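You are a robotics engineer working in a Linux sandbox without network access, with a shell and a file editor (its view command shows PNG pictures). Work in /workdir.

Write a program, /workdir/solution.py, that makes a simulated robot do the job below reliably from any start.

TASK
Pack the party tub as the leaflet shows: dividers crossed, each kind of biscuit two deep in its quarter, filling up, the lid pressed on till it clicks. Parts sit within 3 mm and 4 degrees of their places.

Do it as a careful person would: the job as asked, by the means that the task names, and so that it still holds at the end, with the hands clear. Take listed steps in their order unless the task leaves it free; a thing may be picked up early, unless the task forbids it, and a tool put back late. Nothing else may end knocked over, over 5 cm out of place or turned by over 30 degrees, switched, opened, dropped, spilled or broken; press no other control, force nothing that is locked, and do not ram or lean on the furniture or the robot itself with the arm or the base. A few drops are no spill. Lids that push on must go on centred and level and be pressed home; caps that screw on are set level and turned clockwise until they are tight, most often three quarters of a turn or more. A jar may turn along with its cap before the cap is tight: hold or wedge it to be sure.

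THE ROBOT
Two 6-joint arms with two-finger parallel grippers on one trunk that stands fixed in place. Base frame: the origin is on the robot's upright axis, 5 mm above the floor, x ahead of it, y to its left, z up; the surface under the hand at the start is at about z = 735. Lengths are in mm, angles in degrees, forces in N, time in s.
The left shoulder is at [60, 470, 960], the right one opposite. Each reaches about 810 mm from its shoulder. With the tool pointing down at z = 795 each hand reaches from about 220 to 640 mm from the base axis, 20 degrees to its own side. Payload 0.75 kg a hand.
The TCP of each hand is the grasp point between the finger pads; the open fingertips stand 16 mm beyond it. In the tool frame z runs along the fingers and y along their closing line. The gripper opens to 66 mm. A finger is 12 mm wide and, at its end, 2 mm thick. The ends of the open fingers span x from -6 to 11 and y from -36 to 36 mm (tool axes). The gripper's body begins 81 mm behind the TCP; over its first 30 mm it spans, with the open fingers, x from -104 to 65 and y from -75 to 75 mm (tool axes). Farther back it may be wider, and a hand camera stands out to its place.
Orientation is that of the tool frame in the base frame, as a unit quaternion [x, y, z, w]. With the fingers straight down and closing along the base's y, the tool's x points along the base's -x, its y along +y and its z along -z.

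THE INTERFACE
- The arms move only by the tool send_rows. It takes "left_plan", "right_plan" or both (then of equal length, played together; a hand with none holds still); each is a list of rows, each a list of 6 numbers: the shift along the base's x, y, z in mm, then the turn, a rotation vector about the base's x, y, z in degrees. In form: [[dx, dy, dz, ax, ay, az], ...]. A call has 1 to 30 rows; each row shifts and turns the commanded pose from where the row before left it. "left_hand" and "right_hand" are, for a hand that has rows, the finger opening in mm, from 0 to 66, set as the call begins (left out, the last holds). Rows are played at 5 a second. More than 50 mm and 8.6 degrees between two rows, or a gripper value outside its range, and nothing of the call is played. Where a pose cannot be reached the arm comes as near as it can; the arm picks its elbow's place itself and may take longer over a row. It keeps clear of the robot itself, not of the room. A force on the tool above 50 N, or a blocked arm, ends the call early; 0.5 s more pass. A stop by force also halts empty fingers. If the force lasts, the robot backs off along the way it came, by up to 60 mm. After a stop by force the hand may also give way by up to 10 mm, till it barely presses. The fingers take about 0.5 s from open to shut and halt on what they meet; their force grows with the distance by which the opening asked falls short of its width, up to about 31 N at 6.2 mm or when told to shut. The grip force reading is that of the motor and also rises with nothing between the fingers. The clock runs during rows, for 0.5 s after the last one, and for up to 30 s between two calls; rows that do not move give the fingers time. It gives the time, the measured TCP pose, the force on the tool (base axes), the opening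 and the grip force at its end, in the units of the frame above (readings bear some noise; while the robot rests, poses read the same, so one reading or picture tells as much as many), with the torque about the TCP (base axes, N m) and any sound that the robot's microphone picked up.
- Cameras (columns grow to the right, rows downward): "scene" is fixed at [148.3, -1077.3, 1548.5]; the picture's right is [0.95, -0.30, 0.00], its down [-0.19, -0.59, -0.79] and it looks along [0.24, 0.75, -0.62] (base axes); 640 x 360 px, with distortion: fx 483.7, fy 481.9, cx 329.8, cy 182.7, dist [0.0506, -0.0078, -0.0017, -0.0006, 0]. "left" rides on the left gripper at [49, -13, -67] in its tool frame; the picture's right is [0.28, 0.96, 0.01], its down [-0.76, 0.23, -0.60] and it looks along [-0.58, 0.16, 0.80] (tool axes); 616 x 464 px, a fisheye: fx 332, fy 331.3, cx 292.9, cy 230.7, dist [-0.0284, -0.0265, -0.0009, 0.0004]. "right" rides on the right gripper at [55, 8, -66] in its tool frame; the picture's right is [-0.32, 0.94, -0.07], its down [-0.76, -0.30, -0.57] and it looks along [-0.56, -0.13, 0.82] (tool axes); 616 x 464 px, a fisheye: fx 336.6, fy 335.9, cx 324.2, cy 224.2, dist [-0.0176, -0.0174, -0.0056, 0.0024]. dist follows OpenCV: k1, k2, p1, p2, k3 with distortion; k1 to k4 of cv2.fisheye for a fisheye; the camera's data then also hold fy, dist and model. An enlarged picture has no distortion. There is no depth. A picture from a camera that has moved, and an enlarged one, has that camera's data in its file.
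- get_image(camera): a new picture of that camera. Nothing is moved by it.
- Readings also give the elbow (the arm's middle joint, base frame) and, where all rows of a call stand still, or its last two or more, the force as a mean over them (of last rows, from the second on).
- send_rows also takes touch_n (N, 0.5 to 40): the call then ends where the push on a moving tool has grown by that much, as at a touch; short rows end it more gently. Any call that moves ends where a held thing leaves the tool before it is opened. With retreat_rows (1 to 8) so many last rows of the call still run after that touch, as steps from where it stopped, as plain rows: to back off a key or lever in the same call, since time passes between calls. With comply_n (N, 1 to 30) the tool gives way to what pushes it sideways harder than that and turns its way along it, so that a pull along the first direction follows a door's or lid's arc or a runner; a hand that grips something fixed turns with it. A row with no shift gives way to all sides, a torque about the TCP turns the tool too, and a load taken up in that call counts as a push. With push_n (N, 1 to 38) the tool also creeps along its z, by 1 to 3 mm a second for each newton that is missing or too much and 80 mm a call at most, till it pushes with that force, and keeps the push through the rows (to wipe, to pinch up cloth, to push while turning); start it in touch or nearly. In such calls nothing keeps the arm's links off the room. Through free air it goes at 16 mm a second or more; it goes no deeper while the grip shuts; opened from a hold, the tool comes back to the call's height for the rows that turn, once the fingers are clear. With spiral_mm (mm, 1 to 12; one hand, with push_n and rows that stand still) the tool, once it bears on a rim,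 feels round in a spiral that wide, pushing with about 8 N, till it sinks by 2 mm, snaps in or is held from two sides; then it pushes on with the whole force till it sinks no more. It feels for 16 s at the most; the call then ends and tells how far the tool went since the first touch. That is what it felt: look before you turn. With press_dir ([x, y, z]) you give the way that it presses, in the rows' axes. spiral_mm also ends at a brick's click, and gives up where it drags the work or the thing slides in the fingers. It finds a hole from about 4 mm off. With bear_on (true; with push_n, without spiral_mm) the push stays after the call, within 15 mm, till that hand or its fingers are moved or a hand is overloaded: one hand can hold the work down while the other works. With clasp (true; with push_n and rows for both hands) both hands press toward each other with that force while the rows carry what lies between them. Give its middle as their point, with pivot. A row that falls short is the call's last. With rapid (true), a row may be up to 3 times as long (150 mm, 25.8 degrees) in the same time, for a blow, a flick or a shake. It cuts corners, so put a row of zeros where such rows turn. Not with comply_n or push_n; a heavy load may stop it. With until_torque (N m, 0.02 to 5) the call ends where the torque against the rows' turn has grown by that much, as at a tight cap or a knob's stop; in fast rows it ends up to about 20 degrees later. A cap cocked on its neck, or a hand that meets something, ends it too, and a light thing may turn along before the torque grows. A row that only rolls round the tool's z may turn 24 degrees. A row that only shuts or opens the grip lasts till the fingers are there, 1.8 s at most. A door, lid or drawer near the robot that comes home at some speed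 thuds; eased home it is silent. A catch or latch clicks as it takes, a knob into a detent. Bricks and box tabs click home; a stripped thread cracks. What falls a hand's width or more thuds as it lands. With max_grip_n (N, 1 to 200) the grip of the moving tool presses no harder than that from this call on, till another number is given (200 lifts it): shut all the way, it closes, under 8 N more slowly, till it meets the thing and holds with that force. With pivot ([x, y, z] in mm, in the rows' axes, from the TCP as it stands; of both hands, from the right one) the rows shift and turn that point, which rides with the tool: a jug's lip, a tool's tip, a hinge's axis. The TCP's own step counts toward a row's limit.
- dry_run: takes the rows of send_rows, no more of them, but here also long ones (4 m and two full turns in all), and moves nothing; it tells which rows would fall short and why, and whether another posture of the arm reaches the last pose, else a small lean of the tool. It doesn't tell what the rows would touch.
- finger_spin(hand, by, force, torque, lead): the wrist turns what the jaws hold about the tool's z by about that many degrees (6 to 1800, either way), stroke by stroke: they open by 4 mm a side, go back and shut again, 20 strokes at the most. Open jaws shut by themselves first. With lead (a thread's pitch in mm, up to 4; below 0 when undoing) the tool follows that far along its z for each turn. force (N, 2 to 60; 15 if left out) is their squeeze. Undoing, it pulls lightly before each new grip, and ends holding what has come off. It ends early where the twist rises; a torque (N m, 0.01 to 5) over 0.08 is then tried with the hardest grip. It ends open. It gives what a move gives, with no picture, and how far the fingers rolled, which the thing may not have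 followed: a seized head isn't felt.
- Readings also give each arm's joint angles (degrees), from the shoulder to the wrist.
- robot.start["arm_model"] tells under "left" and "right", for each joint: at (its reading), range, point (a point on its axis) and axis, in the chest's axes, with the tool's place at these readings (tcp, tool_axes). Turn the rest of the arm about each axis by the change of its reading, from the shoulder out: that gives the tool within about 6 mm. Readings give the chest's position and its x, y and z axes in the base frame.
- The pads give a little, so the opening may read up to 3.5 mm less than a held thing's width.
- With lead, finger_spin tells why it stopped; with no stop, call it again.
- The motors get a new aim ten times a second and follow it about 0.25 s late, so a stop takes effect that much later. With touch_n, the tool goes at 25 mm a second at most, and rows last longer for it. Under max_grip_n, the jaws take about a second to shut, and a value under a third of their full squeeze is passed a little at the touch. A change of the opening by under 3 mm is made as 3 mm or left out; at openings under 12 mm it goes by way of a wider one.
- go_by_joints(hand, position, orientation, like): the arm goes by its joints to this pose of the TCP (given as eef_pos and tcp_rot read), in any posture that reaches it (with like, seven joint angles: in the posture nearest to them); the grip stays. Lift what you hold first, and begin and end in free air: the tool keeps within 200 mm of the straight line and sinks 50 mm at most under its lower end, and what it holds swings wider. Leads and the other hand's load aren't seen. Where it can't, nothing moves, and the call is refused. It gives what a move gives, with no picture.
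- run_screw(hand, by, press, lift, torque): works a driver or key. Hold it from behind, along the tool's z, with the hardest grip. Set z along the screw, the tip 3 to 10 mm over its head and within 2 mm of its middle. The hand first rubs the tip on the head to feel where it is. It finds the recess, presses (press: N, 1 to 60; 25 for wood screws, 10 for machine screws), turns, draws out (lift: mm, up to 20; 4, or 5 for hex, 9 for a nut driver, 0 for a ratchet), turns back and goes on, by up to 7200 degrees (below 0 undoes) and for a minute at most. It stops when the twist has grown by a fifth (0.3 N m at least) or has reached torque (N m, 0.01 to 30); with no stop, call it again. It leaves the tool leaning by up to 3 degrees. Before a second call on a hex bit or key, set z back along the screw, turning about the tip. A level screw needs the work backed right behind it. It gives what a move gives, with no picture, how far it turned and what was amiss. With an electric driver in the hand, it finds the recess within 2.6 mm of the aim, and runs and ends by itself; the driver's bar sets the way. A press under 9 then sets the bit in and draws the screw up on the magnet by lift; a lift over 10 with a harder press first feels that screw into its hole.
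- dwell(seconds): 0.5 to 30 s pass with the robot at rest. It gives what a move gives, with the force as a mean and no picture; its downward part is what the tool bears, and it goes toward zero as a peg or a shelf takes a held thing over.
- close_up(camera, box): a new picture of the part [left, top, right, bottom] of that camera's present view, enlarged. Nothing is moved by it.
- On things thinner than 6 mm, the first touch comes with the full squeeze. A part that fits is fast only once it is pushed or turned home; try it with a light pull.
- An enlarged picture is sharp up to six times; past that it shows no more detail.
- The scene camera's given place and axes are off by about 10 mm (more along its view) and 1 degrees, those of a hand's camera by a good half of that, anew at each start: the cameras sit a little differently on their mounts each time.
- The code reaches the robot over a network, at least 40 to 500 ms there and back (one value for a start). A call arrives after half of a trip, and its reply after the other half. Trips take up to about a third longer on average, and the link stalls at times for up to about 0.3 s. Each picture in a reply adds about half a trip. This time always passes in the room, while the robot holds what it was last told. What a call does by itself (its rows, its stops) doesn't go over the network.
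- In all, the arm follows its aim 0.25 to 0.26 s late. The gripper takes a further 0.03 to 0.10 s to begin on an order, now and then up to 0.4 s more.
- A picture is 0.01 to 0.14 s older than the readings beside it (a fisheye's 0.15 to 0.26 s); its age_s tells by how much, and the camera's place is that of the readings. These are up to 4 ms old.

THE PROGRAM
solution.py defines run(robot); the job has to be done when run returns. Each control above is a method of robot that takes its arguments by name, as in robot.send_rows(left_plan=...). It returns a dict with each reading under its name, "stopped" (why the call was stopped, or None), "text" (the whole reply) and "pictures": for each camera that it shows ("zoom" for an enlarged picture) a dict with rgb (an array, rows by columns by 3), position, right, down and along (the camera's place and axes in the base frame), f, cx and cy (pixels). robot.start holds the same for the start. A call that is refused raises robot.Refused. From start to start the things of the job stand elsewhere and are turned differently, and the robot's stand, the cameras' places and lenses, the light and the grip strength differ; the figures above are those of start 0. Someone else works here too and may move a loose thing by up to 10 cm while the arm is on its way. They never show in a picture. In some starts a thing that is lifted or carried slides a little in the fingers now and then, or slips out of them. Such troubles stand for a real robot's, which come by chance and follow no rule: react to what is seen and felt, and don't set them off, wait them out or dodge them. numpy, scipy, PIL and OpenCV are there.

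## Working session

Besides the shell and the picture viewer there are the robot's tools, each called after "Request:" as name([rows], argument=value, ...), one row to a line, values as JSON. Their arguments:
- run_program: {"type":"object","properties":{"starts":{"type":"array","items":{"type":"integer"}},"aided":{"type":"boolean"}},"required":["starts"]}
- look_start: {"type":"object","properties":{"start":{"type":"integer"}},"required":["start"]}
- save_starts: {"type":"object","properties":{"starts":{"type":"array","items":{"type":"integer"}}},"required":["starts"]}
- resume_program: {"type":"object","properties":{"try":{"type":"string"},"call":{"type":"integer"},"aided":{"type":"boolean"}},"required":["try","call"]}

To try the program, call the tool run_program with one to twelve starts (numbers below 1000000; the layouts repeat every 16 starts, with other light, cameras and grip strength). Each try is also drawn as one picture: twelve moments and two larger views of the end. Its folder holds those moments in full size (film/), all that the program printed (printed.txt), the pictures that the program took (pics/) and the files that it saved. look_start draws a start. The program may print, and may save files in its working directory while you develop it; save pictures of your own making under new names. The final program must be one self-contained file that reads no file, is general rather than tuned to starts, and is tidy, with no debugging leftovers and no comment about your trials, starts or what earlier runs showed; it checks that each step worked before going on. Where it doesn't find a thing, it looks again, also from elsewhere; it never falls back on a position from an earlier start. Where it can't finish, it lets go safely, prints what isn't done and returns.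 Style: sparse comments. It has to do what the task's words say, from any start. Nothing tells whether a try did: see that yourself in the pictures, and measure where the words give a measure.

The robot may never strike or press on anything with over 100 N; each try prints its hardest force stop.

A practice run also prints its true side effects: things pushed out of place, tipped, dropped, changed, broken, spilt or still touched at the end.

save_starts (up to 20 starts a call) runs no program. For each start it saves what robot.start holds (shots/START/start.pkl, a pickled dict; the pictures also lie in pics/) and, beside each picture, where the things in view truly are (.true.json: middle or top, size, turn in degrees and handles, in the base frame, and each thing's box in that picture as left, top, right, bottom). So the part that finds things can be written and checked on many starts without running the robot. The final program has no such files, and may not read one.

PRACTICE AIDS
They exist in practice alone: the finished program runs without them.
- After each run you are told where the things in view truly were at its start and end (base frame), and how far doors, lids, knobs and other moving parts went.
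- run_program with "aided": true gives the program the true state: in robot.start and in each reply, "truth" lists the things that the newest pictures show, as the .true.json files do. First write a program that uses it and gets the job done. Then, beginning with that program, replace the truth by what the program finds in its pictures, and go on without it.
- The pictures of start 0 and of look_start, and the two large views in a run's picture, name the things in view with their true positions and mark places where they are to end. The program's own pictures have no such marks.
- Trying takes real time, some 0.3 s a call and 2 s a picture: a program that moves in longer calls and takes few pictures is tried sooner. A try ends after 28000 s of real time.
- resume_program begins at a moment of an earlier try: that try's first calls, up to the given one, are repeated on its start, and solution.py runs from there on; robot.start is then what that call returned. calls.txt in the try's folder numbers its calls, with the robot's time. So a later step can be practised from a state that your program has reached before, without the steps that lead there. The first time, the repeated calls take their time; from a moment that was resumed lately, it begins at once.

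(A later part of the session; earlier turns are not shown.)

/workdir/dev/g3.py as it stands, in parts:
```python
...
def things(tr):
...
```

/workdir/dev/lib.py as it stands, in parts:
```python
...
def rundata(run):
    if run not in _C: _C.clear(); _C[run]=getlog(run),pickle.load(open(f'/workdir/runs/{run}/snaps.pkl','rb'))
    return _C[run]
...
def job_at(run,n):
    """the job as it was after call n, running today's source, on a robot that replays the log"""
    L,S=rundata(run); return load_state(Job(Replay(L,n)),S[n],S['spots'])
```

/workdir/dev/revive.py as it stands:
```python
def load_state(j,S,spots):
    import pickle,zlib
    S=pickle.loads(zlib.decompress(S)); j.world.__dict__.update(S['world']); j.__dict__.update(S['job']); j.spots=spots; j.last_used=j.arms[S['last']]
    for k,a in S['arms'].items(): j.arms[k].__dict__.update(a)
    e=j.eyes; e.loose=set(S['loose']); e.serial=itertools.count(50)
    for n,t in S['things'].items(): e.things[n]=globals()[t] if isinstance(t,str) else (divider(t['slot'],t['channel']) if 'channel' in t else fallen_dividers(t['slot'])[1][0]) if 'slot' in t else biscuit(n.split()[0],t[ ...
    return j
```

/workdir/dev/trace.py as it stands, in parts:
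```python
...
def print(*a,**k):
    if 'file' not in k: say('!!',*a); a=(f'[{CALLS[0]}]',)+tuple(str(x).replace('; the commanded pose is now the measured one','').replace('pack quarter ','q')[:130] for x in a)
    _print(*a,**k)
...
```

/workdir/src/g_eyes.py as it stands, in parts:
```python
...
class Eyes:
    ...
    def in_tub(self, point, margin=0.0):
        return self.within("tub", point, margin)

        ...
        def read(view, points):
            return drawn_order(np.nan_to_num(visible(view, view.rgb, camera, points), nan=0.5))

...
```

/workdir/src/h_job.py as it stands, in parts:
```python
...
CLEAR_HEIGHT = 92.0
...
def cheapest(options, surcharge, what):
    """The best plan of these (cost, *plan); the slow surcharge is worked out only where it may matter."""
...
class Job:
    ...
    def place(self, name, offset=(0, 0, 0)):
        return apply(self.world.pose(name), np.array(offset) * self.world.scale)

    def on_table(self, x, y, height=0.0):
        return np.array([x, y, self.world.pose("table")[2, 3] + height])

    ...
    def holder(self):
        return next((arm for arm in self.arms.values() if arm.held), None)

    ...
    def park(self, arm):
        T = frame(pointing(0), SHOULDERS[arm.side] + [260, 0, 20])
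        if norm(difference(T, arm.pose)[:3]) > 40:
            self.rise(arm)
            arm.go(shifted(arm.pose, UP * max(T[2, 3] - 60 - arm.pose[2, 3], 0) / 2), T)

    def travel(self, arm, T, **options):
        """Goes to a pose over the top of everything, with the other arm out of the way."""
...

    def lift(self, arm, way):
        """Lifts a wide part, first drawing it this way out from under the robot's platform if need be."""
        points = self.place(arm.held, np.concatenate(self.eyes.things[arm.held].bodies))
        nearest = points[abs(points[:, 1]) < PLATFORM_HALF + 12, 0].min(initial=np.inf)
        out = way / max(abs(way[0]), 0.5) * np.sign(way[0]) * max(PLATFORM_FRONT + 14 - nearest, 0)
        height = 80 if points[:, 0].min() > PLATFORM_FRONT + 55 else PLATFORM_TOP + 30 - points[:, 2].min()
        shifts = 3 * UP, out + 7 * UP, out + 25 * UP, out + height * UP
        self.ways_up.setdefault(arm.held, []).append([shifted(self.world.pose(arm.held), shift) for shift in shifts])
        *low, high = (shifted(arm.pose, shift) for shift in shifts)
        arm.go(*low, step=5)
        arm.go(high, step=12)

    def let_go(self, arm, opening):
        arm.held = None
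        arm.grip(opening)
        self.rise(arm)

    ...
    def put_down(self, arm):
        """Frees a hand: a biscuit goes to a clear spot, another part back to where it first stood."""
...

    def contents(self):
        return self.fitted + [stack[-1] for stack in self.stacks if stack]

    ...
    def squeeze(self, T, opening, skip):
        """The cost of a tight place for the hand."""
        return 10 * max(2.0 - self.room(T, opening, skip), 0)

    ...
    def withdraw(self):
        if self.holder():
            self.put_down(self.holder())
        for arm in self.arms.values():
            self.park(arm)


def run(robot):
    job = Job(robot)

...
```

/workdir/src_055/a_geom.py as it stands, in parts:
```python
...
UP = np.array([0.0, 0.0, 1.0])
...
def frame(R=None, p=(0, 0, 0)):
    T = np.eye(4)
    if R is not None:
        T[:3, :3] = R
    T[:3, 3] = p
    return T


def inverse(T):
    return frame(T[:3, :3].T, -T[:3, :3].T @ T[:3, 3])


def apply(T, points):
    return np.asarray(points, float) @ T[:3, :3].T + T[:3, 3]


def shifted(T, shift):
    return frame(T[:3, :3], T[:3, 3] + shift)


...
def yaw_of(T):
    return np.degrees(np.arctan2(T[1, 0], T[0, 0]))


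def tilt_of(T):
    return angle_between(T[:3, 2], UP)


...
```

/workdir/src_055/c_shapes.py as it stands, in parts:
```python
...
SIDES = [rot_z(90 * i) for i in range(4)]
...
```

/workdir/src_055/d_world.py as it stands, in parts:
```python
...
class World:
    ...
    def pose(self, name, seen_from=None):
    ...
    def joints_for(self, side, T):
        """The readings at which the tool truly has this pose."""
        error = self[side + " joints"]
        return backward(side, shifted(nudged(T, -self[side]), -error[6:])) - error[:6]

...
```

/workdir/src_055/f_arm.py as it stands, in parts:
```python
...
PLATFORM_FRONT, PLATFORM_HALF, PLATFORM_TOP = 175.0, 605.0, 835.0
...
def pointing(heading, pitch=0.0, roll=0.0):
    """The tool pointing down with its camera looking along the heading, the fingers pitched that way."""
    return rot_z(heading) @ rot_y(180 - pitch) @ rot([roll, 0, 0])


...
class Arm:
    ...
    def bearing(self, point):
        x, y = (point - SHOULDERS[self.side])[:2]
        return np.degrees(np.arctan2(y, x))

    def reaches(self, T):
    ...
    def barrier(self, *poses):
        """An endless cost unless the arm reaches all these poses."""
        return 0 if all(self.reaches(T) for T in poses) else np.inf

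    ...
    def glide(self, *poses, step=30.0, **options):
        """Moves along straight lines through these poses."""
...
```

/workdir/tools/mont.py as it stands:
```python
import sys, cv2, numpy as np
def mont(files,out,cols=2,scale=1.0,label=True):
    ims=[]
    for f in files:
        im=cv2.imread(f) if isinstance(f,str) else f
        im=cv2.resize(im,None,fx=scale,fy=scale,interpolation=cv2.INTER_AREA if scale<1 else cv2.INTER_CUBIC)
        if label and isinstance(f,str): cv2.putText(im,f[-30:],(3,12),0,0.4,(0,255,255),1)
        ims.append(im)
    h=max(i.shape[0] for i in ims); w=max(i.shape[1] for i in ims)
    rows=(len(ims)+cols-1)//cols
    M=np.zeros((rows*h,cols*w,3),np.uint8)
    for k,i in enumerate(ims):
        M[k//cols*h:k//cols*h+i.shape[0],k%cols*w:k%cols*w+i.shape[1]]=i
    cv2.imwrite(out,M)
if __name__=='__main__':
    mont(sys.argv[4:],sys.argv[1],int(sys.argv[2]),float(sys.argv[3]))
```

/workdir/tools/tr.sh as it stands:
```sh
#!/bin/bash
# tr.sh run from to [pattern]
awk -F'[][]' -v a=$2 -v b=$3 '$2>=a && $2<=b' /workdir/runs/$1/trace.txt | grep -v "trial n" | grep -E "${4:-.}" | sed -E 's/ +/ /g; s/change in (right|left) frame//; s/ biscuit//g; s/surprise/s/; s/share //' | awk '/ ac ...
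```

```bash
cd /workdir && cat src/f_arm.py
```

```text
# ---------------------------------------------------------------- moving an arm

REACH = 580.0
PLATFORM_FRONT, PLATFORM_HALF, PLATFORM_TOP = 175.0, 605.0, 835.0
TREMOR = np.array([0.08, 0.12, 0.16, 0.16, 0.15, 0.16])
COMPLIANCE = np.array([0, 0.011, 0.0073, 0, 0, 0])
FINGERTIP = np.array([3.4, 0.0, 16.0])
TOUCH, SOFT_GRIP, EDGE_GRIP, FULL_GRIP = 0.22, 4, 12, 200
GRIP_STEP = 3.0


def pointing(heading, pitch=0.0, roll=0.0):
    """The tool pointing down with its camera looking along the heading, the fingers pitched that way."""
    return rot_z(heading) @ rot_y(180 - pitch) @ rot([roll, 0, 0])


def tips_at(R, point):
    return frame(R, point - R @ FINGERTIP)


def backed(T, distance):
    return T @ frame(p=-distance * UP)


class Arm:
    """Friction makes each joint trail its command by some slack, so the command leads by as much."""

    def __init__(self, robot, world, side):
        self.robot, self.world, self.side = robot, world, side
        self.reply = robot.start
        self.clicked = False
        self.held, self.span = None, 0.0
        self.barred_wrists = []
        self.command = self.joints - self.sag(self.joints)
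        self.friction = np.array([0.13, 1.22, 0.37, 0.12, 0.25, 0.16])
        # for each joint, the covariance of its command and its friction
        self.cov = np.array([np.diag([0.1, (0.2 * f) ** 2]) for f in self.friction])

    @property
    def joints(self):
        return self.world.joints[self.side]

    @property
    def pose(self):
        return self.world.pose(self.side)

    @property
    def tips(self):
        return apply(self.pose, FINGERTIP)

    @property
    def opening(self):
        return self.reply[self.side + "_opening"]

    @property
    def push(self):
        return self.reply.get(self.side + "_mean force", self.reply[self.side + "_force"])[2]

    def bearing(self, point):
        x, y = (point - SHOULDERS[self.side])[:2]
        return np.degrees(np.arctan2(y, x))

    def reaches(self, T):
        if any(norm(wrist_of(self.side, T) - barred) < 35 for barred in self.barred_wrists):
            return False
        q = self.world.joints_for(self.side, T)
        T = forward(self.side, q)
        wrist, body = wrist_of(self.side, T), apply(T, [0, 0, -95])
        front, half = (177, 350) if body[2] > 940 else (222, PLATFORM_HALF + 35)
        clear = body[0] > front + max(50 * abs(T[0, 1]), -36 * T[0, 0]) or abs(body[1]) > half
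        return (clear and 130 < norm(wrist[:2]) and norm(wrist) < REACH
                and abs(q[3]) < 80 and 6 < q[4] < 120 and abs(q[5]) < 165)

    def barrier(self, *poses):
        """An endless cost unless the arm reaches all these poses."""
        return 0 if all(self.reaches(T) for T in poses) else np.inf

    def load(self, q):
        return norm(wrist_of(self.side, forward(self.side, q))[:2]) / 500

    def slack(self, q):
        return self.friction * [1, 0.3 + 0.7 * self.load(q), 1, 1, 1, 1]

    def sag(self, q):
        return np.array([0, 1.42 * self.load(q), max(1.1 * np.sin(np.radians(q[1] + q[2])) - 0.58, 0), 0, 0, 0])

    def send(self, rows, opening=None, **options):
        options[self.side + "_plan"] = np.round(rows, 4).tolist()
        if opening is not None:
            options[self.side + "_hand"] = float(np.clip(opening, 0, 66))
        self.reply = self.robot.send_rows(**options)
        self.clicked |= any(word in str(self.reply.get("heard")) for word in ("snap", "click"))
        for side in SHOULDERS:
            self.world.moved(side, read_joints(self.reply, side))
        if self.reply["stopped"]:
            self.command = self.joints - self.sag(self.joints)
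            self.cov[:, 0, 0] = 4.0
        return self.reply

    def follow(self, path, in_touch=False, **options):
        """Plays joint waypoints. Returns why the move was stopped, if it was."""
        q, run, commands = self.joints, np.zeros(6), [self.command]
        for target in path:
            step = target - q
            step *= (step * run > 0) | (abs(step) > 0.6 * TREMOR)
            run = np.where(run * step < 0, step, run + step)
            q = q + step
            commands.append(target - self.sag(target) + np.sign(run) * self.slack(target))
        rows = []
        for a, b in zip(commands, commands[1:]):
            row = difference(forward(self.side, b), forward(self.side, a))
            parts = int(max(norm(row[:3]) / 48, norm(row[3:]) / 8.3)) + 1
            rows += [row / parts] * parts
        rows += [np.zeros(6)] * 2
        for part in np.array_split(rows, np.ceil(len(rows) / 30)):
            if self.send(part, **options)["stopped"]:
                return self.reply["stopped"]
        self.cov[:, 0, 0] += TREMOR ** 2 * (0.06 + norm(commands[-1] - self.command) / 100)
        self.cov[:, 0, 0] += "out of reach" in self.reply["text"]
        self.command = commands[-1]
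        if not in_touch:
            self.learn(np.sign(run) * ((run + self.joints - q) * np.sign(run) > TREMOR))
        return None

    def learn(self, dragged):
        slack = self.slack(self.joints)
        lead = self.command - self.joints + self.sag(self.joints)
        for j in range(6):
            way = dragged[j] or np.sign(lead[j]) * (abs(lead[j]) > slack[j])
            if way:
                effect = np.array([-1.0, way * slack[j] / self.friction[j]])
                gain = self.cov[j] @ effect / (effect @ self.cov[j] @ effect + TREMOR[j] ** 2)
                change = gain * (lead[j] - way * slack[j])
                self.command[j] += change[0]
                self.friction[j] = max(self.friction[j] + change[1], 0.02)
                self.cov[j] -= np.outer(gain, effect @ self.cov[j])

    def glide(self, *poses, step=30.0, **options):
        """Moves along straight lines through these poses."""
        path = [self.joints]
        for T in poses:
            start, goal = path[-1], self.world.joints_for(self.side, T)
            A, B = forward(self.side, start), forward(self.side, goal)
            turn = max(norm(difference(B, A)[3:]), abs(goal[5] - start[5]) / 1.5)
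            count = int(max(norm(B[:3, 3] - A[:3, 3]) / step, turn / 7.5)) + 1
            for t in np.arange(1, count + 1) / count:
                q = backward(self.side, frame(unit(((1 - t) * A + t * B)[:3, :3].T).T, ((1 - t) * A + t * B)[:3, 3]))
                path.append(np.r_[q[:5], (1 - t) * start[5] + t * goal[5]])
        return self.follow(path[1:], **options)

    def miss(self, T, lever=40.0, upright=0.5):
        """How far the tool is from a pose, in mm, counting turns at the end of a lever."""
        error = difference(T, self.pose)
        return norm(np.r_[error[:2], upright * error[2], lever * np.radians(error[3:])])

    def go(self, *poses, within=None, lever=40.0, upright=0.5, **options):
        """Glides through the poses and, if asked, corrects until it is near enough to the last one."""
        stopped = self.glide(*poses, **options)
        for attempt in range(10):
            if stopped:
                raise Failed(f"the {self.side} arm was stopped: {stopped}")
            if self.held and not self.feels(self.span / 2):
                raise Failed(f"the {self.held} has left the fingers")
            if within is None or self.miss(poses[-1], lever, upright) < within + 0.04 * attempt ** 2:
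                return
            if self.push > 10:
                break
            if attempt > 1 and "out of reach" in self.reply["text"]:
                self.barred_wrists.append(wrist_of(self.side, poses[-1]))
                break
            stopped = self.glide(poses[-1])
        raise Failed(f"the {self.side} arm did not get to its place")

    def grip(self, opening, force=None):
        options = {} if force is None else {"max_grip_n": force}
        self.send(np.zeros((4, 6)), opening, **options)

    def grip_forces(self):
        """The present reading and then fresh ones, as they are noisy."""
        for i in range(7):
            yield (self.send(np.zeros((1, 6))) if i else self.reply)[self.side + "_grip_force"]

    def feels(self, least_width):
        return self.opening > least_width and any(force > TOUCH for force in self.grip_forces())

    def pinch(self, width):
        """Closes on a soft thing by position, a millimetre deeper each time, until it is felt.
        Shutting on it would dent it, as a low limit on the force is passed at the touch."""
        start, left_out, enough = width + 2.1, 0, 0.5
        for _ in range(24):
            before = self.opening
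            steps = (before - start) / GRIP_STEP
            if steps < -0.5 or abs(steps - round(steps)) > 0.23:
                self.grip(start + GRIP_STEP * np.ceil(steps + 1), FULL_GRIP)
                continue
            # asked for less than its least step, the gripper makes that step, or none, and bears down no further
            self.grip(before - (0.68 + 0.05 * left_out) * GRIP_STEP, FULL_GRIP)
            near = self.opening < width + 1.2 or next(self.grip_forces()) > TOUCH
            force = np.mean(list(self.grip_forces())) if near else 0
            if force > enough:
                return
            left_out = (left_out + 1) * (before - self.opening < 1)
            start -= steps < 0.5 and not left_out
            # a step must not begin in touch
            if force > TOUCH:
                start, enough = self.opening + 2.1, TOUCH

    def press(self, force):
        """Bears straight down from where the tool is, loading only the joints that carry the force."""
        q = self.joints
        drop = np.array([forward(self.side, q)[2, 3] - forward(self.side, q + 0.01 * e)[2, 3] for e in np.eye(6)])
        strain = force * drop / 0.01 * COMPLIANCE
        goal = q - self.sag(q) + strain + np.clip(strain, 0, self.slack(q)) * [0, 1, 0, 0, 0, 0]
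        row = difference(forward(self.side, goal), forward(self.side, self.command))
        self.command = goal
        self.send([row / 6] * 6 + [np.zeros(6)] * 4)
```

```bash
cd /workdir && cat dev/u8.py && (time python3 dev/u8.py 049 053 062 2>&1 | tail -30)
```

```text
# replays the side view + own view with today's source; error of the held divider against truth in the tool's axes
exec(open('/workdir/dev/lib.py').read())
import re
np.set_printoptions(precision=1)
E=[]
for arg in sys.argv[1:]:
  pat,*only=arg.split('@')
  for d in sorted(glob.glob(f'/workdir/runs/{pat}*')):
    run=os.path.basename(d); L,S=rundata(run)
    for n in map(int,only) if only else [int(m) for m in re.findall(r'\[(\d+)\]    side',open(d+'/trace.txt').read())]:
        j=job_at(run,n-1); w=j.world; name=j.right.held; k=w.scale; C=frame(p=17*k*UP)
        F=[]; b0=j.eyes.believe
        def b(v,nm,f,*a): ok=b0(v,nm,f,*a); F.append(f"{nm[:3]} {f.count}/{f.seen.sum()} s{f.surprise:.1f}{'' if ok else ' NO'}"); return ok
        j.eyes.believe=b; j.watch_from_side=lambda a:j.eyes.track_from_side('left',a); j.watch(j.right)
        T=L[n+1][2].get('truth') or []; tub=[t for t in T if t['name']=='party tub']; dv=[t for t in T if t['name']=='tub divider']; e=None
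        if tub and dv:
            tub=tub[0]; dv=max(dv,key=lambda t:t['centre'][2]); tr=(np.array(dv['centre'])-[*tub['centre'][:2],tub['foot_top_z'][0]])@rot_z(wrap(tub['yaw'],90))
            e=((w.pose(name,'tub')@C)[:3,3]-tr)@w.pose('right','tub')[:3,:3]; E.append(e)
        if only or 'NO' in ''.join(F) or e is not None and abs(e[:2]).max()>2: print(run[:3],run[9:],n,' | '.join(F),e)
E=np.array(E); print(len(E),'mean',E.mean(0),'sd',E.std(0))
062 162 81 rig 18/19 s0.5 | low 24/26 s0.7 | low 18/22 s1.4 | tub 12/13 s1.2 [-3.6  0.8 -0.3]
062 162 89 rig 18/19 s0.5 | low 22/26 s0.3 | low 18/22 s1.2 | tub 13/14 s1.1 [-3.8  0.4 -0.1]
062 162 97 rig 19/22 s0.6 | low 23/26 s1.2 | low 17/21 s0.4 | tub 10/12 s0.4 [-4.7  0.3  0.6]
062 162 105 rig 18/19 s0.4 | low 21/27 s0.2 | low 18/22 s1.5 | tub 11/13 s0.9 [-4.1  0.7 -0.5]
062 162 113 rig 19/22 s0.5 | low 21/26 s1.4 | low 17/21 s0.7 | tub 8/14 s0.7 NO [-4.9  0.1  0.7]
062 162 121 rig 18/19 s0.4 | low 24/26 s1.3 | low 17/21 s0.6 | tub 10/14 s1.0 NO [-3.7  0.1  1.5]
062 162 130 rig 19/22 s0.6 | low 24/27 s2.3 | low 17/21 s1.6 | tub 8/12 s1.5 NO [-4.2  0.8  2.0]
062 162 223 rig 18/19 s0.4 | low 20/28 s0.2 NO | low 18/19 s0.3 | tub 10/12 s1.4 [-0.4 -0.2  2.4]
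062 162 278 rig 16/19 s0.8 | low 27/32 s2.5 | low 14/20 s2.4 | tub 13/13 s0.8 [-4.6 -0.1  1.9]
062 162 291 rig 11/19 s1.4 | low 17/23 s4.6 NO | low 19/20 s3.8 | tub 12/14 s0.6 [-0.8 -0.6  2.5]
062 162 316 rig 19/22 s0.5 | low 24/26 s1.1 | low 16/18 s0.4 | tub 14/17 s1.2 [-2.1 -0.8  1.7]
162 mean [-0.4  0.1  0.3] sd [ 1.1  0.4  0.9]
real	2m59.609s
user	2m58.512s
sys	0m1.449s
```

```bash
cd /workdir && cat > dev/v1.py <<'E'
exec(open('/workdir/dev/lib.py').read())
L,S=rundata('062_start162')
print(sorted(k for k in S if k!='spots')[-8:])
n=max(k for k in S if k!='spots')
j=job_at('062_start162',n); arm=j.right; name=arm.held; w=j.world
print(name, 'hold', w.pose(arm.side,name))
for way in j.ways_up[name]:
    print('way',[T[:3,3] for T in way], yaw_of(way[0]))
    for R in SIDES[::2]:
        hold=frame(R)@w.pose(arm.side,name)
        print(tilt_of(way[0]@hold),[(arm.reaches(T@hold),(T@hold)[:3,3],w.joints_for('right',T@hold)) for T in way])
E
python3 dev/v1.py; tools/tr.sh 062_start162 25 60 | cut -c1-200 | head -70
```

```text
[305, 307, 308, 309, 312, 313, 315, 316]
lower divider hold [[  0.99  -0.00  -0.16 -22.49]
 [ -0.00  -1.00   0.01  -0.32]
 [ -0.16  -0.01  -0.99  35.22]
 [  0.00   0.00   0.00   1.00]]
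way [array([ 244.23, -603.45,  742.99]), array([ 263.91, -607.42,  747.07]), array([ 263.91, -607.42,  765.07]), array([ 263.91, -607.42,  865.40])] 168.58917929361849
170.28967771397703 [(np.False_, array([ 266.15, -607.83,  778.30]), array([-40.05,   6.89, 149.42,  20.18,  14.64, -38.82])), (np.True_, array([ 285.82, -611.80,  782.38]), array([-37.80,   7.95, 145.69,  16.89,  16.97, -33.25])), (np.True_, array([ 285.82, -611.80,  800.38]), array([-37.80,   3.83, 145.25,  14.27,  21.43, -30.46])), (np.True_, array([ 285.82, -611.80,  900.72]), array([-37.80, -14.11, 138.06,   9.00,  46.34, -24.18]))]
170.7182226857914 [(np.False_, array([ 221.92, -599.56,  778.11]), array([-38.46,   9.15, 145.32,  -2.37,  33.30, 163.56])), (np.True_, array([ 241.60, -603.53,  782.19]), array([-36.51,  10.30, 141.49,  -1.51,  36.04, 164.64])), (np.True_, array([ 241.60, -603.53,  800.19]), array([-36.51,   6.51, 141.08,  -1.09,  40.24, 164.10])), (np.True_, array([ 241.60, -603.53,  900.53]), array([-36.51, -10.27, 134.27,   0.11,  63.77, 162.15]))]
way [array([ 244.65, -602.24,  742.76]), array([ 263.02, -605.93,  746.74]), array([ 263.02, -605.93,  764.74]), array([ 263.02, -605.93,  865.06])] 168.65302056474303
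170.57930325298307 [(np.False_, array([ 266.75, -606.60,  777.95]), array([-39.54,   7.00, 149.32,  19.12,  14.77, -37.37])), (np.True_, array([ 285.13, -610.28,  781.94]), array([-37.46,   7.94, 145.82,  16.17,  17.02, -32.31])), (np.True_, array([ 285.13, -610.28,  799.94]), array([-37.46,   3.81, 145.38,  13.69,  21.50, -29.67])), (np.True_, array([ 285.13, -610.28,  900.26]), array([-37.46, -14.20, 138.20,   8.70,  46.49, -23.72]))]
170.43453974053247 [(np.False_, array([ 222.52, -598.38,  777.99]), array([-38.00,   9.28, 145.21,  -2.53,  33.55, 164.10])), (np.False_, array([ 240.89, -602.07,  781.98]), array([-36.19,  10.32, 141.62,  -1.70,  36.16, 165.06])), (np.True_, array([ 240.89, -602.07,  799.98]), array([-36.19,   6.51, 141.21,  -1.27,  40.36, 164.50])), (np.True_, array([ 240.89, -602.07,  900.30]), array([-36.19, -10.33, 134.42,  -0.02,  63.94, 162.47]))]

[26] == take_stock
[26] notice_biscuits -> []
[26] == read_leaflet
[28] drawn_order -> ((0.447118715597967), ('butter', 'strawberry', 'chocolate', 'pandan'), ((239), (539)))
[29] drawn_order -> ((0.41033140881871816), ('butter', 'strawberry', 'chocolate', 'pandan'), ((57), (50)))
[29] read_leaflet -> ('butter', 'strawberry', 'chocolate', 'pandan')
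[29] == fit_divider lower divider
[29] == take_divider lower divider
[29] == find_divider lower divider
[33] slot_scores -> {1: ((0.46294647), (-24.0)), -1: ((2.7082407), (-20.5))}
[33] slot_scores -> {1: ((1.9166791), (-0.5)), -1: ((0.34022337), (-33.0))} =>  [-0.3 0.4 1.7 -0.5 -0.1 0.2] k 0.998
[33] identify_divider -> True
[33] == take_upright lower divider
[34] go right calls 1 err [-0.2 1.8 1.0 0.3 -0.2 0.1] F [2.57, -2.21, 6.77]
[35] fit right lower divider n21/21 1.00 s 1.5 =>  [-1.3 -0.6 2.5 0.0 0.2 0.0] k 1.000
[36] go right calls 1 err [-1.0 -0.2 0.5 -0.3 0.1 -0.4] F [-6.13, 3.32, 5.44]
[38] go right calls 2 err [-1.0 -0.4 -0.5 0.0 0.1 -0.0] F [3.95, -0.83, -7.53]
[39] fit right lower divider n35/35 1.00 s 0.9 =>  [-0.2 0.3 -0.9 -0.0 -0.0 -0.0] k 0.998
[41] go right calls 2 err [-0.3 0.7 -0.8 0.3 -0.1 -0.2] F [2.2, -1.65, -7.68]
[42] grip 0.0 200 -> 1.9 26.1
[42] close_on lower divider tips in thing [-21.3 -0.3 20.1] pitch 0 depth 39.3 F 26.1
[42] == note_hold right lower divider
[43] fit right lower divider n18/20 0.90 s 1.9 =>  [ 1.9 -0.1 -1.0 -0.0 -0.2 -0.0] k 0.999
[43] held lower divider True slide [ 0.0 0.0 -0.0 0.0 -0.0 0.0]
[45] == turn_upright lower divider
[45] == hover right
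[47] go right calls 2 err [ 0.6 -0.7 -0.7 -0.0 0.0 0.2] F [-8.91, -8.53, 1.67]
[49] fit left right n19/22 0.86 s 0.8 =>  [ 0.7 1.9 -0.7 -0.1 -0.3 -0.0] k 0.999
[49] fit left lower divider n23/30 0.77 s 0.7
[49] side lower divider slide [ 0.0 -0.0 -0.0]
[50] fit right lower divider n16/20 0.80 s 0.5 =>  [-0.0 -0.0 0.0 0.0 -0.0 0.0] k 0.999
[50] held lower divider True slide [ 0.0 0.0 -0.0 0.0 -0.0 0.0]
[50] fit right tub n12/13 0.92 s 1.4
[50] DIV False ends [-0.6 -1.0] [ 0.8 -0.4 79.5] 0.1 0.2 | true [ 1.0 0.1 79.0] 1.0 0
[50] == locate right tub
[54] fit right tub n33/37 0.89 s 1.9 =>  [-0.4 -1.5 0.7 0.4 -0.2 -0.4] k 0.998
[55] go right calls 1 err [ 0.2 0.0 0.5 -0.0 -0.2 0.2] F [0.89, 2.05, 6.04]
[57] fit left right n18/19 0.95 s 0.7 =>  [ 1.4 0.9 0.4 -0.1 -0.2 0.0] k 0.998
[57] fit left lower divider n23/28 0.82 s 0.7
[57] side lower divider slide [ 0.0 -0.0 -0.0]
[58] fit right lower divider n15/20 0.75 s 0.3 =>  [-0.0 0.0 0.0 0.0 -0.0 0.0] k 0.998
[58] held lower divider True slide [ 0.0 0.0 0.0 0.0 -0.1 0.0]
[58] fit right tub n11/12 0.92 s 1.0
[58] DIV False ends [-0.5 -0.7] [ 0.5 -0.0 80.6] 0.1 0.3 | true [ 1.0 0.1 79.0] 1.0 1
[58] == locate right tub
```

```bash
cd /workdir && python3 - <<'E'
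s=open('src/h_job.py').read()
old='''        shifts = 3 * UP, out + 7 * UP, out + 25 * UP, out + height * UP
        self.ways_up.setdefault(arm.held, []).append([shifted(self.world.pose(arm.held), shift) for shift in shifts])
        *low, high = (shifted(arm.pose, shift) for shift in shifts)
'''
new='''        ways = [(first + 3 * UP, out + 7 * UP, out + 25 * UP, out + height * UP) for first in (0, out)]
        self.ways_up.setdefault(arm.held, []).extend([shifted(self.world.pose(arm.held), shift) for shift in way] for way in ways)
        *low, high = (shifted(arm.pose, shift) for shift in ways[0])
'''
assert old in s
s=s.replace(old,new)
old='''    def lift(self, arm, way):
        """Lifts a wide part, first drawing it this way out from under the robot's platform if need be."""
        points = self.place(arm.held, np.concatenate(self.eyes.things[arm.held].bodies))
        nearest = points[abs(points[:, 1]) < PLATFORM_HALF + 12, 0].min(initial=np.inf)
        out = way / max(abs(way[0]), 0.5) * np.sign(way[0]) * max(PLATFORM_FRONT + 14 - nearest, 0)
'''
new='''    def lift(self, arm, along):
        """Lifts a wide part, first drawing it along this line out from under the robot's platform if need be."""
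        points = self.place(arm.held, np.concatenate(self.eyes.things[arm.held].bodies))
        nearest = points[abs(points[:, 1]) < PLATFORM_HALF + 12, 0].min(initial=np.inf)
        out = along / max(abs(along[0]), 0.5) * np.sign(along[0]) * max(PLATFORM_FRONT + 14 - nearest, 0)
'''
assert old in s
s=s.replace(old,new)
old='''    def contents(self):
'''
new='''    def lay_aside(self, arm):
        """Frees a hand as a last resort: lowers what it holds onto a clear spot, however it hangs."""
        points = apply(inverse(arm.pose), self.place(arm.held, np.concatenate(self.eyes.things[arm.held].bodies)))
        options = []
        for cost, spot in self.spots[::len(self.spots) // 100 + 1]:
            R = pointing(arm.bearing(spot))
            x, y, z = R @ points.T
            T = frame(R, self.on_table(*spot) - [x.mean(), y.mean(), z.min() - 2])
            options.append((cost + 100 * self.eyes.in_tub(spot, 90), shifted(T, CLEAR_HEIGHT * UP), T))
        high, low = cheapest(options, lambda *poses: arm.barrier(*poses) + self.squeeze(poses[1], 66, arm.held), "a clear spot")
        self.travel(arm, high)
        arm.glide(low, step=8)
        self.let_go(arm, arm.opening + 16)

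    def contents(self):
'''
assert s.count(old)==1
s=s.replace(old,new)
old='''        if self.holder():
            self.put_down(self.holder())
        for arm in self.arms.values():
            self.park(arm)
'''
new='''        if self.holder():
            try:
                self.put_down(self.holder())
            except Failed:
                self.lay_aside(self.holder())
        for arm in self.arms.values():
            self.park(arm)
'''
assert old in s
s=s.replace(old,new)
open('src/h_job.py','w').write(s)
E
cat src/g_eyes.py
```

```text
# ---------------------------------------------------------------- finding and following things

class Thing:
    """How a part looks, the convex bodies that hide what is behind it, what it stands on,
    and its play there and in a grip."""

    def __init__(self, shape, pattern, bodies, level, play=(0.5, 0.4), slide=(2.5, 0.5, 2.5, 1, 4, 3)):
        self.shape, self.pattern, self.bodies, self.level = shape, pattern, bodies, level
        self.play, self.slide = spread(25, *play, 10), np.array(slide)


def biscuit(kind=None, channel="colour", play=(4, 3), squash=0.0):
    girth = GIRTHS.get(kind, 1.0)
    shape = partial(biscuit_shape, stretch=np.diag([girth, girth, 1]) - squash, channel=channel)
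    return Thing(shape, BISCUIT_PATTERN, [np.r_[ring(22, 0, 16), ring(22, BISCUIT_HEIGHT, 16)]], TRAY_FLOOR, play)


def divider(slot, channel):
    bodies = [box((x, x + 38), (-1.5, 1.5), (0, DIVIDER_HEIGHT)) for x in range(-76, 76, 38)]
    return Thing(partial(divider_shape, slot=slot, channel=channel), DIVIDER_PATTERN, bodies, BOARD_TOP,
                 slide=(0.7, 0, 2.5, 0, 5, 0))


def fallen_dividers(slot):
    """The ways in which a divider lands: how it then looks, and its pose from where its pattern is found."""
    upright, flat = divider(slot, "any"), Thing(partial(flat_divider_shape, slot=slot), FLAT_PATTERN, [], 18.0, (14, 12))
    upright.pattern, upright.play = RIDGE_PATTERN, spread(25, 8, 2, 10)
    return [(upright, [frame(p=(x, 0, z)) for x in (-16, -8, 0, 8, 16) for z in (-6, 2, 10)]),
            (flat, [frame(rot([90 * side, 0, 0]), (0, side * DIVIDER_HEIGHT / 2, 0)) for side in (-1, 1)])]


def kind_of(name):
    return name.split()[0]


GIRTHS = dict(zip(KINDS, (0.99, 1.003, 1.014, 0.993)))
SLOTS = {"lower divider": 1, "upper divider": -1}
TUB = Thing(tub_shape, TUB_PATTERN, [], 0.0, (0.1, 0.1))
LID_BODIES = [KNOB] + [box((x, x + 54), (LID_PANE_HALF, LID_HALF), (3, 10)) @ R.T for R in SIDES for x in (-81, -27, 27)]
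LID = Thing(lid_shape, LID_PATTERN, LID_BODIES, BOARD_TOP)
FALLEN_LID = Thing(lid_shape, LID_PATTERN, LID_BODIES, 22.0, (18, 12))


class Eyes:
    """Takes pictures and feeds what they show to the filter."""

    def __init__(self, robot, world, arms):
        self.robot, self.world, self.arms = robot, world, arms
        self.things = {}
        self.loose = set()
        self.serial = itertools.count(1)
        self.lenses = {side: View(robot.start["pictures"][side], side) for side in arms}

    def track_fingers(self, view, side, share=0.7):
        """Finds how a camera truly stands to a hand from the outline of the fingers."""
        def shape(eye):
            return finger_shape(eye, self.arms[side].opening)

        T = self.world.pose(side, view.camera)
        pieces = apply(T, shape(inverse(T)[:3, 3])[0][1])
        inward = 3 * edge_normals(view.project(pieces))
        shifts = np.array(list(itertools.product(range(-20, 21), range(-20, 21), range(-21, 22, 3))), float)
        pixels = view.project(pieces[:, 0] + shifts[:, None])
        light = np.minimum(view.channels["light"], 1.2)
        score = np.nansum(sample(light, pixels - inward) - sample(light, pixels + inward), 1)
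        fits = [self.world.fit(view, side, shape, shifted(T, shifts[(score * (norm(shifts) < radius)).argmax()]), 2.5)
                for radius in (7, 40)]
        fit = max(fits, key=lambda fit: fit.support - fit.surprise ** 2 / 2)
        return self.believe(view, side, fit, share if fit.surprise < 3 else 0.75, 8)

    def take(self, camera, points=None):
        """A new picture, enlarged round these points of the base frame where that helps."""
        lens, picture = self.lenses[camera], None
        if points is not None:
            pixels = lens.project(apply(inverse(self.world.pose(lens.camera)), points))
            low, high = np.clip(pixels.min(0), 0, lens.size), np.clip(pixels.max(0), 0, lens.size)
            if 20 < (high - low).min() and (high - low).max() < 430:
                box = [int(v) for v in np.r_[low, high]]
                picture = self.robot.close_up(camera=camera, box=box)["pictures"]["zoom"]
        if picture is None:
            picture = self.robot.get_image(camera=camera)["pictures"][camera]
        return View(picture, camera)

    def look(self, camera, points=None):
        """A new picture with the robot masked."""
        return self.mask(self.take(camera, points))

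    def mask(self, view):
        for side, arm in self.arms.items():
            T = self.world.pose(side, view.camera)
            for finger in (-1, 1):
                taper = np.concatenate([finger_corners(arm.opening, finger, length) for length in (15, 30, 45, 60)])
                for part in (taper, knuckle_corners(arm.opening, finger)):
                    view.hidden += view.patch(apply(T, part), 3)
        black = ((view.channels["light"] < 0.5) & (view.channels["colour"] < 0.45)).astype(np.float32)
        view.hidden += cv2.dilate(cv2.erode(black, np.ones((7, 7), np.uint8)), np.ones((11, 11), np.uint8))
        return view

    def candidates(self, view, thing, centre, radius, count):
        world = self.world
        base = world.pose("table")[2, 3] + thing.level * world.scale
        return thing.pattern.search(view, world.pose(view.camera), base, world.scale, centre, radius, count)

    def stand(self, name, thing, T):
        """Enters a thing as standing upright at about this place."""
        local = inverse(self.world.pose("table")) @ T
        anchor = frame(rot_z(yaw_of(local)), [*local[:2, 3], thing.level * self.world.scale])
        self.things[name] = thing
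        self.world.link(name, "table", anchor, thing.play)

    def placed(self, view, fit):
        """The pose of a fit in the base frame."""
        return self.world.pose(view.camera) @ frame(fit.pose[:3, :3], fit.pose[:3, 3] * self.world.scale)

    def trial(self, view, thing, T, reach=7.0):
        """Fits a thing near this pose without any change to what is known."""
        self.stand("trial", thing, T)
        return self.world.fit(view, "trial", thing.shape, reach=reach)

    def adopt(self, view, name, thing, T, share=0.6, count=22, reach=7.0):
        """Enters a thing afresh if the picture shows it near this pose."""
        fit = self.trial(view, thing, T, reach)
        good = fit.share >= share and fit.count >= count and fit.surprise < 5
        if good:
            self.stand(name, thing, T)
            self.world.accept(view, name, fit)
        return good

    def refit(self, view, name, start=None, reach=None):
        """Fits a known thing, beginning where it is thought to be or at this pose in the base frame."""
        if start is not None:
            start = inverse(self.world.pose(view.camera)) @ start
            start[:3, 3] /= self.world.scale
        return self.world.fit(view, name, self.things[name].shape, start, reach)

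    def best_fit(self, view, name, starts, reach=2.5):
        return max((self.refit(view, name, T, reach) for T in starts), key=lambda fit: fit.support - fit.surprise)

    def believe(self, view, name, fit, share, count):
        good = fit.share >= share and fit.count >= count and fit.surprise < 5
        if good:
            self.world.accept(view, name, fit)
        return good

    def track(self, view, name, share=0.6, count=16, start=None):
        """Refines a thing that is about where it is thought to be."""
        return self.believe(view, name, self.refit(view, name, start, None if start is None else 6.0), share, count)

    def track_held(self, view, arm):
        """Refines what a hand holds, and masks it."""
        world, name, grip = self.world, arm.held, arm.side + " grip"
        world.fade(grip, 1.0, 0.05 * self.things[name].slide)
        firm, cov = self.refit(view, name), world.cov.copy()
        world.fade(grip, 1.0, self.things[name].slide)
        slid = self.slid_fit(view, name, grip)
        seen = slid.support - slid.surprise > firm.support + 2.5 and self.believe(view, name, slid, 0.6, 14)
        if not seen:
            world.cov = cov
            seen = self.believe(view, name, firm, 0.5, 10) or self.track_swung(view, name, grip)
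        view.hidden += self.patch(view, name)
        return seen

    def slid_fit(self, view, name, grip, farthest=4):
        """The best fit of a held thing that may have slid or swung between the fingers."""
        world = self.world
        starts = [world.pose(grip) @ frame(rot_y(swing), drop * UP) @ world.pose(name, grip)
                  for swing in (0, -5, 5, -11, 11) for drop in (0, 4)]
        starts.append(self.placed(view, self.refit(view, name, reach=8.0)))
        T = self.placed(view, self.best_fit(view, name, starts))
        shifts = np.arange(-farthest, farthest + 1, 2)[:, None] * world.pose(grip)[:3, 0]
        return self.best_fit(view, name, [shifted(T, shift) for shift in shifts], 1.3)

    def track_from_side(self, camera, arm):
        """Measures a held divider against the fingers. The holder's own camera sees it only edge on."""
        world, name, grip = self.world, arm.held, arm.side + " grip"
        world.fade(camera, 1.0, spread(3, 3, 0.2, 0.2))
        view = self.take(camera, apply(world.pose(name), box((-90, 90), (-20, 20), (-20, 70)) * world.scale))
        if self.track_fingers(view, arm.side, 0.5):
            cov = world.cov.copy()
            world.fade(grip, 1.0, [6, 0, 2.5, 0, 5, 0])
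            fit = self.slid_fit(self.mask(view), name, grip, 18)
            if not self.believe(view, name, fit, 0.65, np.clip(0.75 * fit.seen.sum(), 16, 24)):
                world.cov = cov

    def track_swung(self, view, name, grip):
        """Looks for a held thing that has been knocked far round between the fingers."""
        world = self.world
        (side, anchor), mean, cov = world.links[grip], world.mean.copy(), world.cov.copy()

        def swung(angle):
            world.link(grip, side, anchor @ frame(rot_y(angle)), self.things[name].slide)
            return self.refit(view, name, reach=6.0)

        if self.believe(view, name, swung(max(range(-60, 61, 6), key=lambda angle: swung(angle).support)), 0.7, 20):
            return True
        world.links[grip], world.mean, world.cov = (side, anchor), mean, cov
        return False

    def patch(self, view, name):
        """A mask of what a thing covers in a picture."""
        T = self.world.pose(name, view.camera)
        return sum(view.patch(apply(T, body * self.world.scale), 2) for body in self.things[name].bodies)

    def track_tub(self, view, contents, rim=True):
        """Refines the tub's pose from its own outline and those of its contents, as one body."""
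        world = self.world
        parts = [(self.things[name].shape, world.expect(name, "tub")[0]) for name in ["tub"] * rim + contents]

        def shape(eye):
            return [(channel, apply(T, pieces), np.hypot(roughness, 0.2)) for part, T in parts
                    for channel, pieces, roughness in part(apply(inverse(T), eye))]

        fit = max((world.fit(view, "tub", shape, reach=reach) for reach in (2.0, 4.5, 9.0)), key=lambda fit: fit.support)
        return self.believe(view, "tub", fit, 0.5, np.clip(0.75 * fit.seen.sum(), 7, 14))

    def find(self, view, name):
        """Tracks the tub or the lid, and searches round its place if it is not there."""
        if self.track(view, name, share=0.68):
            return True
        thing, last = self.things[name], self.world.pose(name)
        for _, T in self.candidates(view, thing, last[:3, 3], 130, 3):
            T = frame(rot_z(yaw_of(last) + wrap(yaw_of(T) - yaw_of(last), 90)), T[:3, 3])
            if self.track(view, name, 0.65, 22, T) or any(
                    self.adopt(view, name, thing, T, 0.7, 30, reach) for reach in (7.0, 18.0)):
                return True
        return False

    def within(self, name, point, margin=0.0):
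        """Whether a point lies over or under the tub or the lid."""
        return bool(name in self.things and abs(apply(inverse(self.world.pose(name)), point)[:2]).max()
                    < TUB_HALF * self.world.scale + margin)

    def in_tub(self, point, margin=0.0):
        return self.within("tub", point, margin)

    def new_name(self, kind):
        return f"{kind} biscuit {next(self.serial)}"

    def of_kind(self, kind):
        return sorted(name for name in self.loose if kind_of(name) == kind)

    def notice_biscuits(self, view, play=(4, 3)):
        """Brings the list of biscuits outside the tub up to date. Returns those that the picture shows."""
        camera, seen = self.world.pose(view.camera), []
        for score, T in self.candidates(view, biscuit(), camera[:3, 3], 420, 24):
            if score < 0.6 or self.in_tub(T[:3, 3]):
                continue
            # each biscuit entered corrects the camera's place
            fit = self.trial(view, biscuit(play=play), self.world.pose(view.camera) @ inverse(camera) @ T)
            kind, T = biscuit_kind(view, fit.pose), frame(p=self.placed(view, fit)[:3, 3])
            if kind is None or fit.share < 0.65 or fit.count < 24:
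                continue
            distances = {name: norm(self.world.pose(name)[:2, 3] - T[:2, 3]) for name in self.of_kind(kind)}
            name = min(distances, key=distances.get, default=None)
            if name is None or distances[name] > 36:
                name = self.new_name(kind)
            if name not in seen and (name in self.loose and self.track(view, name, start=T)
                                     or self.adopt(view, name, biscuit(kind, play=play), T)):
                self.loose.add(name)
                seen.append(name)
        for name in self.loose - set(seen):
            colour = visible(view, view.channels["colour"], self.world.pose(name, view.camera), ring(14, 8, 12))
            if (colour < 0.3).mean() > 0.9 and not self.in_tub(self.world.pose(name)[:3, 3]):
                self.loose.remove(name)
        return seen

    def blobs(self, view, kind, known, centre, radius):
        """Places with the colour of this kind of biscuit, other than the known ones, the likeliest first."""
        steps = np.arange(-radius, radius, 3.0)
        grid = np.dstack(np.meshgrid(centre[0] + steps, centre[1] + steps, self.world.pose("table")[2, 3] + 15))
        image = kind_mask(view.rgb, kind)
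        for name in known:
            image = np.minimum(image, 1 - self.patch(view, name))
        solid = np.nan_to_num(visible(view, image, inverse(self.world.pose(view.camera)), grid))
        score = ndimage.gaussian_filter(solid, 4) - 1.5 * ndimage.gaussian_filter(solid, 12)
        peaks = (score == ndimage.maximum_filter(score, 15)) & (score > 0.1)
        return list(grid[peaks][np.argsort(-score[peaks])])

    def fit_strays(self, shots, kind, centre):
        """The poses in the tub's frame of the biscuits of a kind that lie anyhow near a point.
        Each shot is a picture and the tub's pose as seen from its camera."""
        k = self.world.scale
        inside, centre = self.in_tub(centre), apply(inverse(self.world.pose("tub")), centre) / k
        disc = np.mgrid[-70:70:2.0, -70:70:2.0].reshape(2, -1).T
        places = np.mgrid[-51:52:3, -51:52:3, 6:55:3].reshape(3, -1).T + centre * [1, 1, 0]
        rays, backing = [], 0
        for view, T in shots:
            eye, dough = inverse(T)[:3, 3] / k, kind_mask(view.rgb, kind)
            # another kind may cover this one
            votes = dough - (1 - dough) * (1 - 0.7 * np.max([kind_mask(view.rgb, other) for other in KINDS], 0))
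            points = centre + disc[norm(disc) < 70] @ upright_on(unit(centre - eye))[:, :2].T
            rays.append(np.c_[points, unit(points - eye), np.nan_to_num(visible(view, votes, T, points * k))])
            backing += np.nan_to_num(visible(view, ndimage.grey_closing(dough, 41), T, places * k), nan=0.5)
        points, directions, votes = np.split(np.concatenate(rays), (3, 6), 1)
        depths = -points[:, :2] / directions[:, :2]
        met = points[:, None] + depths[..., None] * directions[:, None]
        depths[(abs(met[..., :2]).max(2) > DIVIDER_HALF) | (met[..., 2] > TUB_FLOOR + DIVIDER_HEIGHT)] = np.inf
        lines = Sightlines(points, directions, votes[:, 0], TUB_FLOOR if inside else -2)
        guesses = lines.explain(places[backing > backing.max() - 1.2], (depths.min(1), np.zeros(len(points), bool)),
                                0.3 if inside else 0.55)
        return [frame(upright_on(guess[3:]), k * (guess[:3] - BISCUIT_HEIGHT / 2 * guess[3:])) for guess in guesses]

    def biscuit_gap(self, name, points):
        """How far the nearest of these points is outside a biscuit."""
        k = self.world.scale
        local = apply(inverse(self.world.pose(name)), points) - k * BISCUIT_MIDDLE
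        return np.maximum(norm(local[:, :2]) - k * BISCUIT_RADIUS, abs(local[:, 2]) - k * BISCUIT_HEIGHT / 2).min()

    def divider_lines(self, view, centre, radius):
        """Poses of what may be upright dividers, unsure along their length."""
        world, lines = self.world, []
        base = world.pose("table")[2, 3] + BOARD_TOP * world.scale
        for pattern, least, most in ((DIVIDER_PATTERN, 0.55, 2), (RIDGE_PATTERN, 0.65, 4)):
            for score, T in pattern.search(view, world.pose(view.camera), base, world.scale, centre, radius, 14):
                if (score > least and len(lines) < most
                        and not any(self.within(name, T[:3, 3], 2) for name in ("tub", "lid"))
                        and all(abs(apply(inverse(other), T[:3, 3])[1]) > 12 for other in lines)):
                    lines.append(T)
        return lines

    def identify_divider(self, view, centre, name):
        """Enters the divider if the picture shows its slot. Tells whether it does."""
        options = []
        for T in self.divider_lines(view, centre, 110):
            fit = self.trial(view, divider(0, "pale"), T, 5.0)
            scores = slot_scores(view, fit.pose)
            score, shift = scores[SLOTS[name]]
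            if fit.share > 0.45 and score > max(1.2, scores[-SLOTS[name]][0]):
                options.append((score, self.placed(view, fit) @ frame(p=(shift * self.world.scale, 0, 0))))
        return any(self.adopt(view, name, divider(SLOTS[name], "pale"), T, 0.55, 20, 2.5)
                   for _, T in sorted(options, key=lambda option: -option[0]))

    def spot_divider(self, view, name, other, centre):
        """Enters a divider that has landed, flat or upright, near a point. Tells whether the picture shows it."""
        world, options = self.world, []
        if other in self.things:
            self.track(view, other)
            view.hidden += ndimage.grey_dilation(self.patch(view, other), 7)
        for thing, poses in fallen_dividers(SLOTS[name]):
            for (_, T), pose in itertools.product(self.candidates(view, thing, centre, 150, 4), poses):
                link = "table", inverse(world.pose("table")) @ T @ pose, thing.play
                world.link("trial", *link)
                fit = world.fit(view, "trial", thing.shape, reach=7.0)
                on_wall = all(self.in_tub(point, 8) and not self.in_tub(point, -18)
                              for point in apply(self.placed(view, fit), [[-40, 0, 17], [40, 0, 17]]))
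                if fit.share >= 0.75 and fit.count >= 36 and not on_wall:
                    options.append((fit, thing, link))
        if not options:
            return False
        fit, thing, link = max(options, key=lambda option: option[0].support / (option[0].seen.sum() + 10))
        self.things[name] = thing
        world.link(name, *link)
        return self.believe(view, name, fit, 0, 0)

    def clutter(self, view, points):
        """How much edge or colour the picture shows at points of the base frame, from 0 to 1; NaN if unseen."""
        light = np.log(view.channels["light"])
        edges = cv2.morphologyEx(cv2.blur(light, (3, 3)), cv2.MORPH_GRADIENT, np.ones((3, 3), np.uint8))
        image = np.clip(np.maximum(edges / 0.2 - 0.25, view.channels["colour"] / 0.3 - 1), 0, 1)
        return visible(view, image, inverse(self.world.pose(view.camera)), points)

    def crowding(self, view, middle, headings):
        """For each heading of the hand: how much is in the fingers' way beside a biscuit.
        A long dark line counts most, as a finger outside the tray's rim would take the tray along."""
        radius = BISCUIT_RADIUS * self.world.scale
        ridges = ndimage.grey_dilation(ndimage.black_tophat(np.log(view.channels["light"]), 7), 3)
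        ridges[ndimage.grey_dilation(view.channels["colour"], 7) > 0.5] = np.nan
        turns, distances = np.arange(0, 360, 4)[:, None], radius + np.arange(-2, 18)
        lines = around([[[[across, along, 0] for along in range(-60, 61, 4)] for across in distances]], len(turns))
        votes = np.tanh(visible(view, ridges, inverse(self.world.pose(view.camera)), middle + lines) / 0.25)
        rims = np.maximum(*(np.nansum(part, 2) / (np.isfinite(part).sum(2) + 2) for part in (votes[..., :20], votes[..., -20:])))
        pads = around([[x, radius + y, 0] for x in (-8, -4, 0, 4, 8) for y in (4, 6, 8, 10, 13)], 2)
        for heading in headings:
            angles = np.radians(turns - heading)
            reach = (radius + 7.5) * abs(np.sin(angles)) + 5 * abs(np.cos(angles))
            yield (ramp(rims, 0.45, 0.7) * np.clip((reach + 2 - distances) / 8, 0, 1.5)).max() + np.nan_to_num(
                self.clutter(view, middle + pads @ rot_z(heading).T), nan=0.3).mean()

    def read_leaflet(self, side):
        """The kinds in the order of the quarters, if this camera sees them drawn behind the tub."""
        tub = self.world.pose("tub")
        camera = inverse(self.world.pose(side + " camera"))
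        up, across = np.mgrid[420:30:-1, 450:-450:-1]
        plane = apply(tub, np.dstack([300 + 0.57 * up, across, 0.82 * up]))

        def read(view, points):
            return drawn_order(np.nan_to_num(visible(view, view.rgb, camera, points), nan=0.5))

        score, _, (row, column) = read(self.look(side), plane)
        if score < 0.04:
            return None
        panel = plane[max(row - 55, 0):row + 55, max(column - 55, 0):column + 55]
        score, order, _ = read(self.take(side, panel[::10, ::10].reshape(-1, 3)), panel)
        return order if score > 0.15 else None
```

```bash
cd /workdir && grep -n "lay_aside" src/h_job.py && tools/build.sh dev/trace.py && cat dev/goon.py && cat tools/resume.py
```

```text
268:    def lay_aside(self, arm):
1042:                self.lay_aside(self.holder())
2644 solution.py
def run(robot):
    job=restore(robot)
    for step in (job.pack_biscuits,job.close_tub,job.withdraw):
        for count in range(5):
            try:
                if count: job.recover()
                step(); break
            except (Failed,robot.Refused) as e: print(step.__name__,e)
        else: return
import sys,base64,pickle,zlib
run,call=sys.argv[1],int(sys.argv[2]); S=pickle.load(open(f'/workdir/runs/{run}/snaps.pkl','rb'))
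open('/workdir/dev/state.py','w').write(open('/workdir/dev/revive.py').read()+f'''
import pickle,base64,zlib
STATE={base64.b64encode(zlib.compress(pickle.dumps((S[call],S['spots']))))!r}
def restore(robot):
    robot.start=dict(robot.dwell(seconds=0.5),pictures={{c:robot.get_image(camera=c)['pictures'][c] for c in('scene','left','right')}})
    return load_state(Job(robot),*pickle.loads(zlib.decompress(base64.b64decode(STATE))))
''')
S=pickle.loads(zlib.decompress(S[call])); print(S['job']['stacks'],S['loose'],[a['held'] for a in S['arms'].values()])
```

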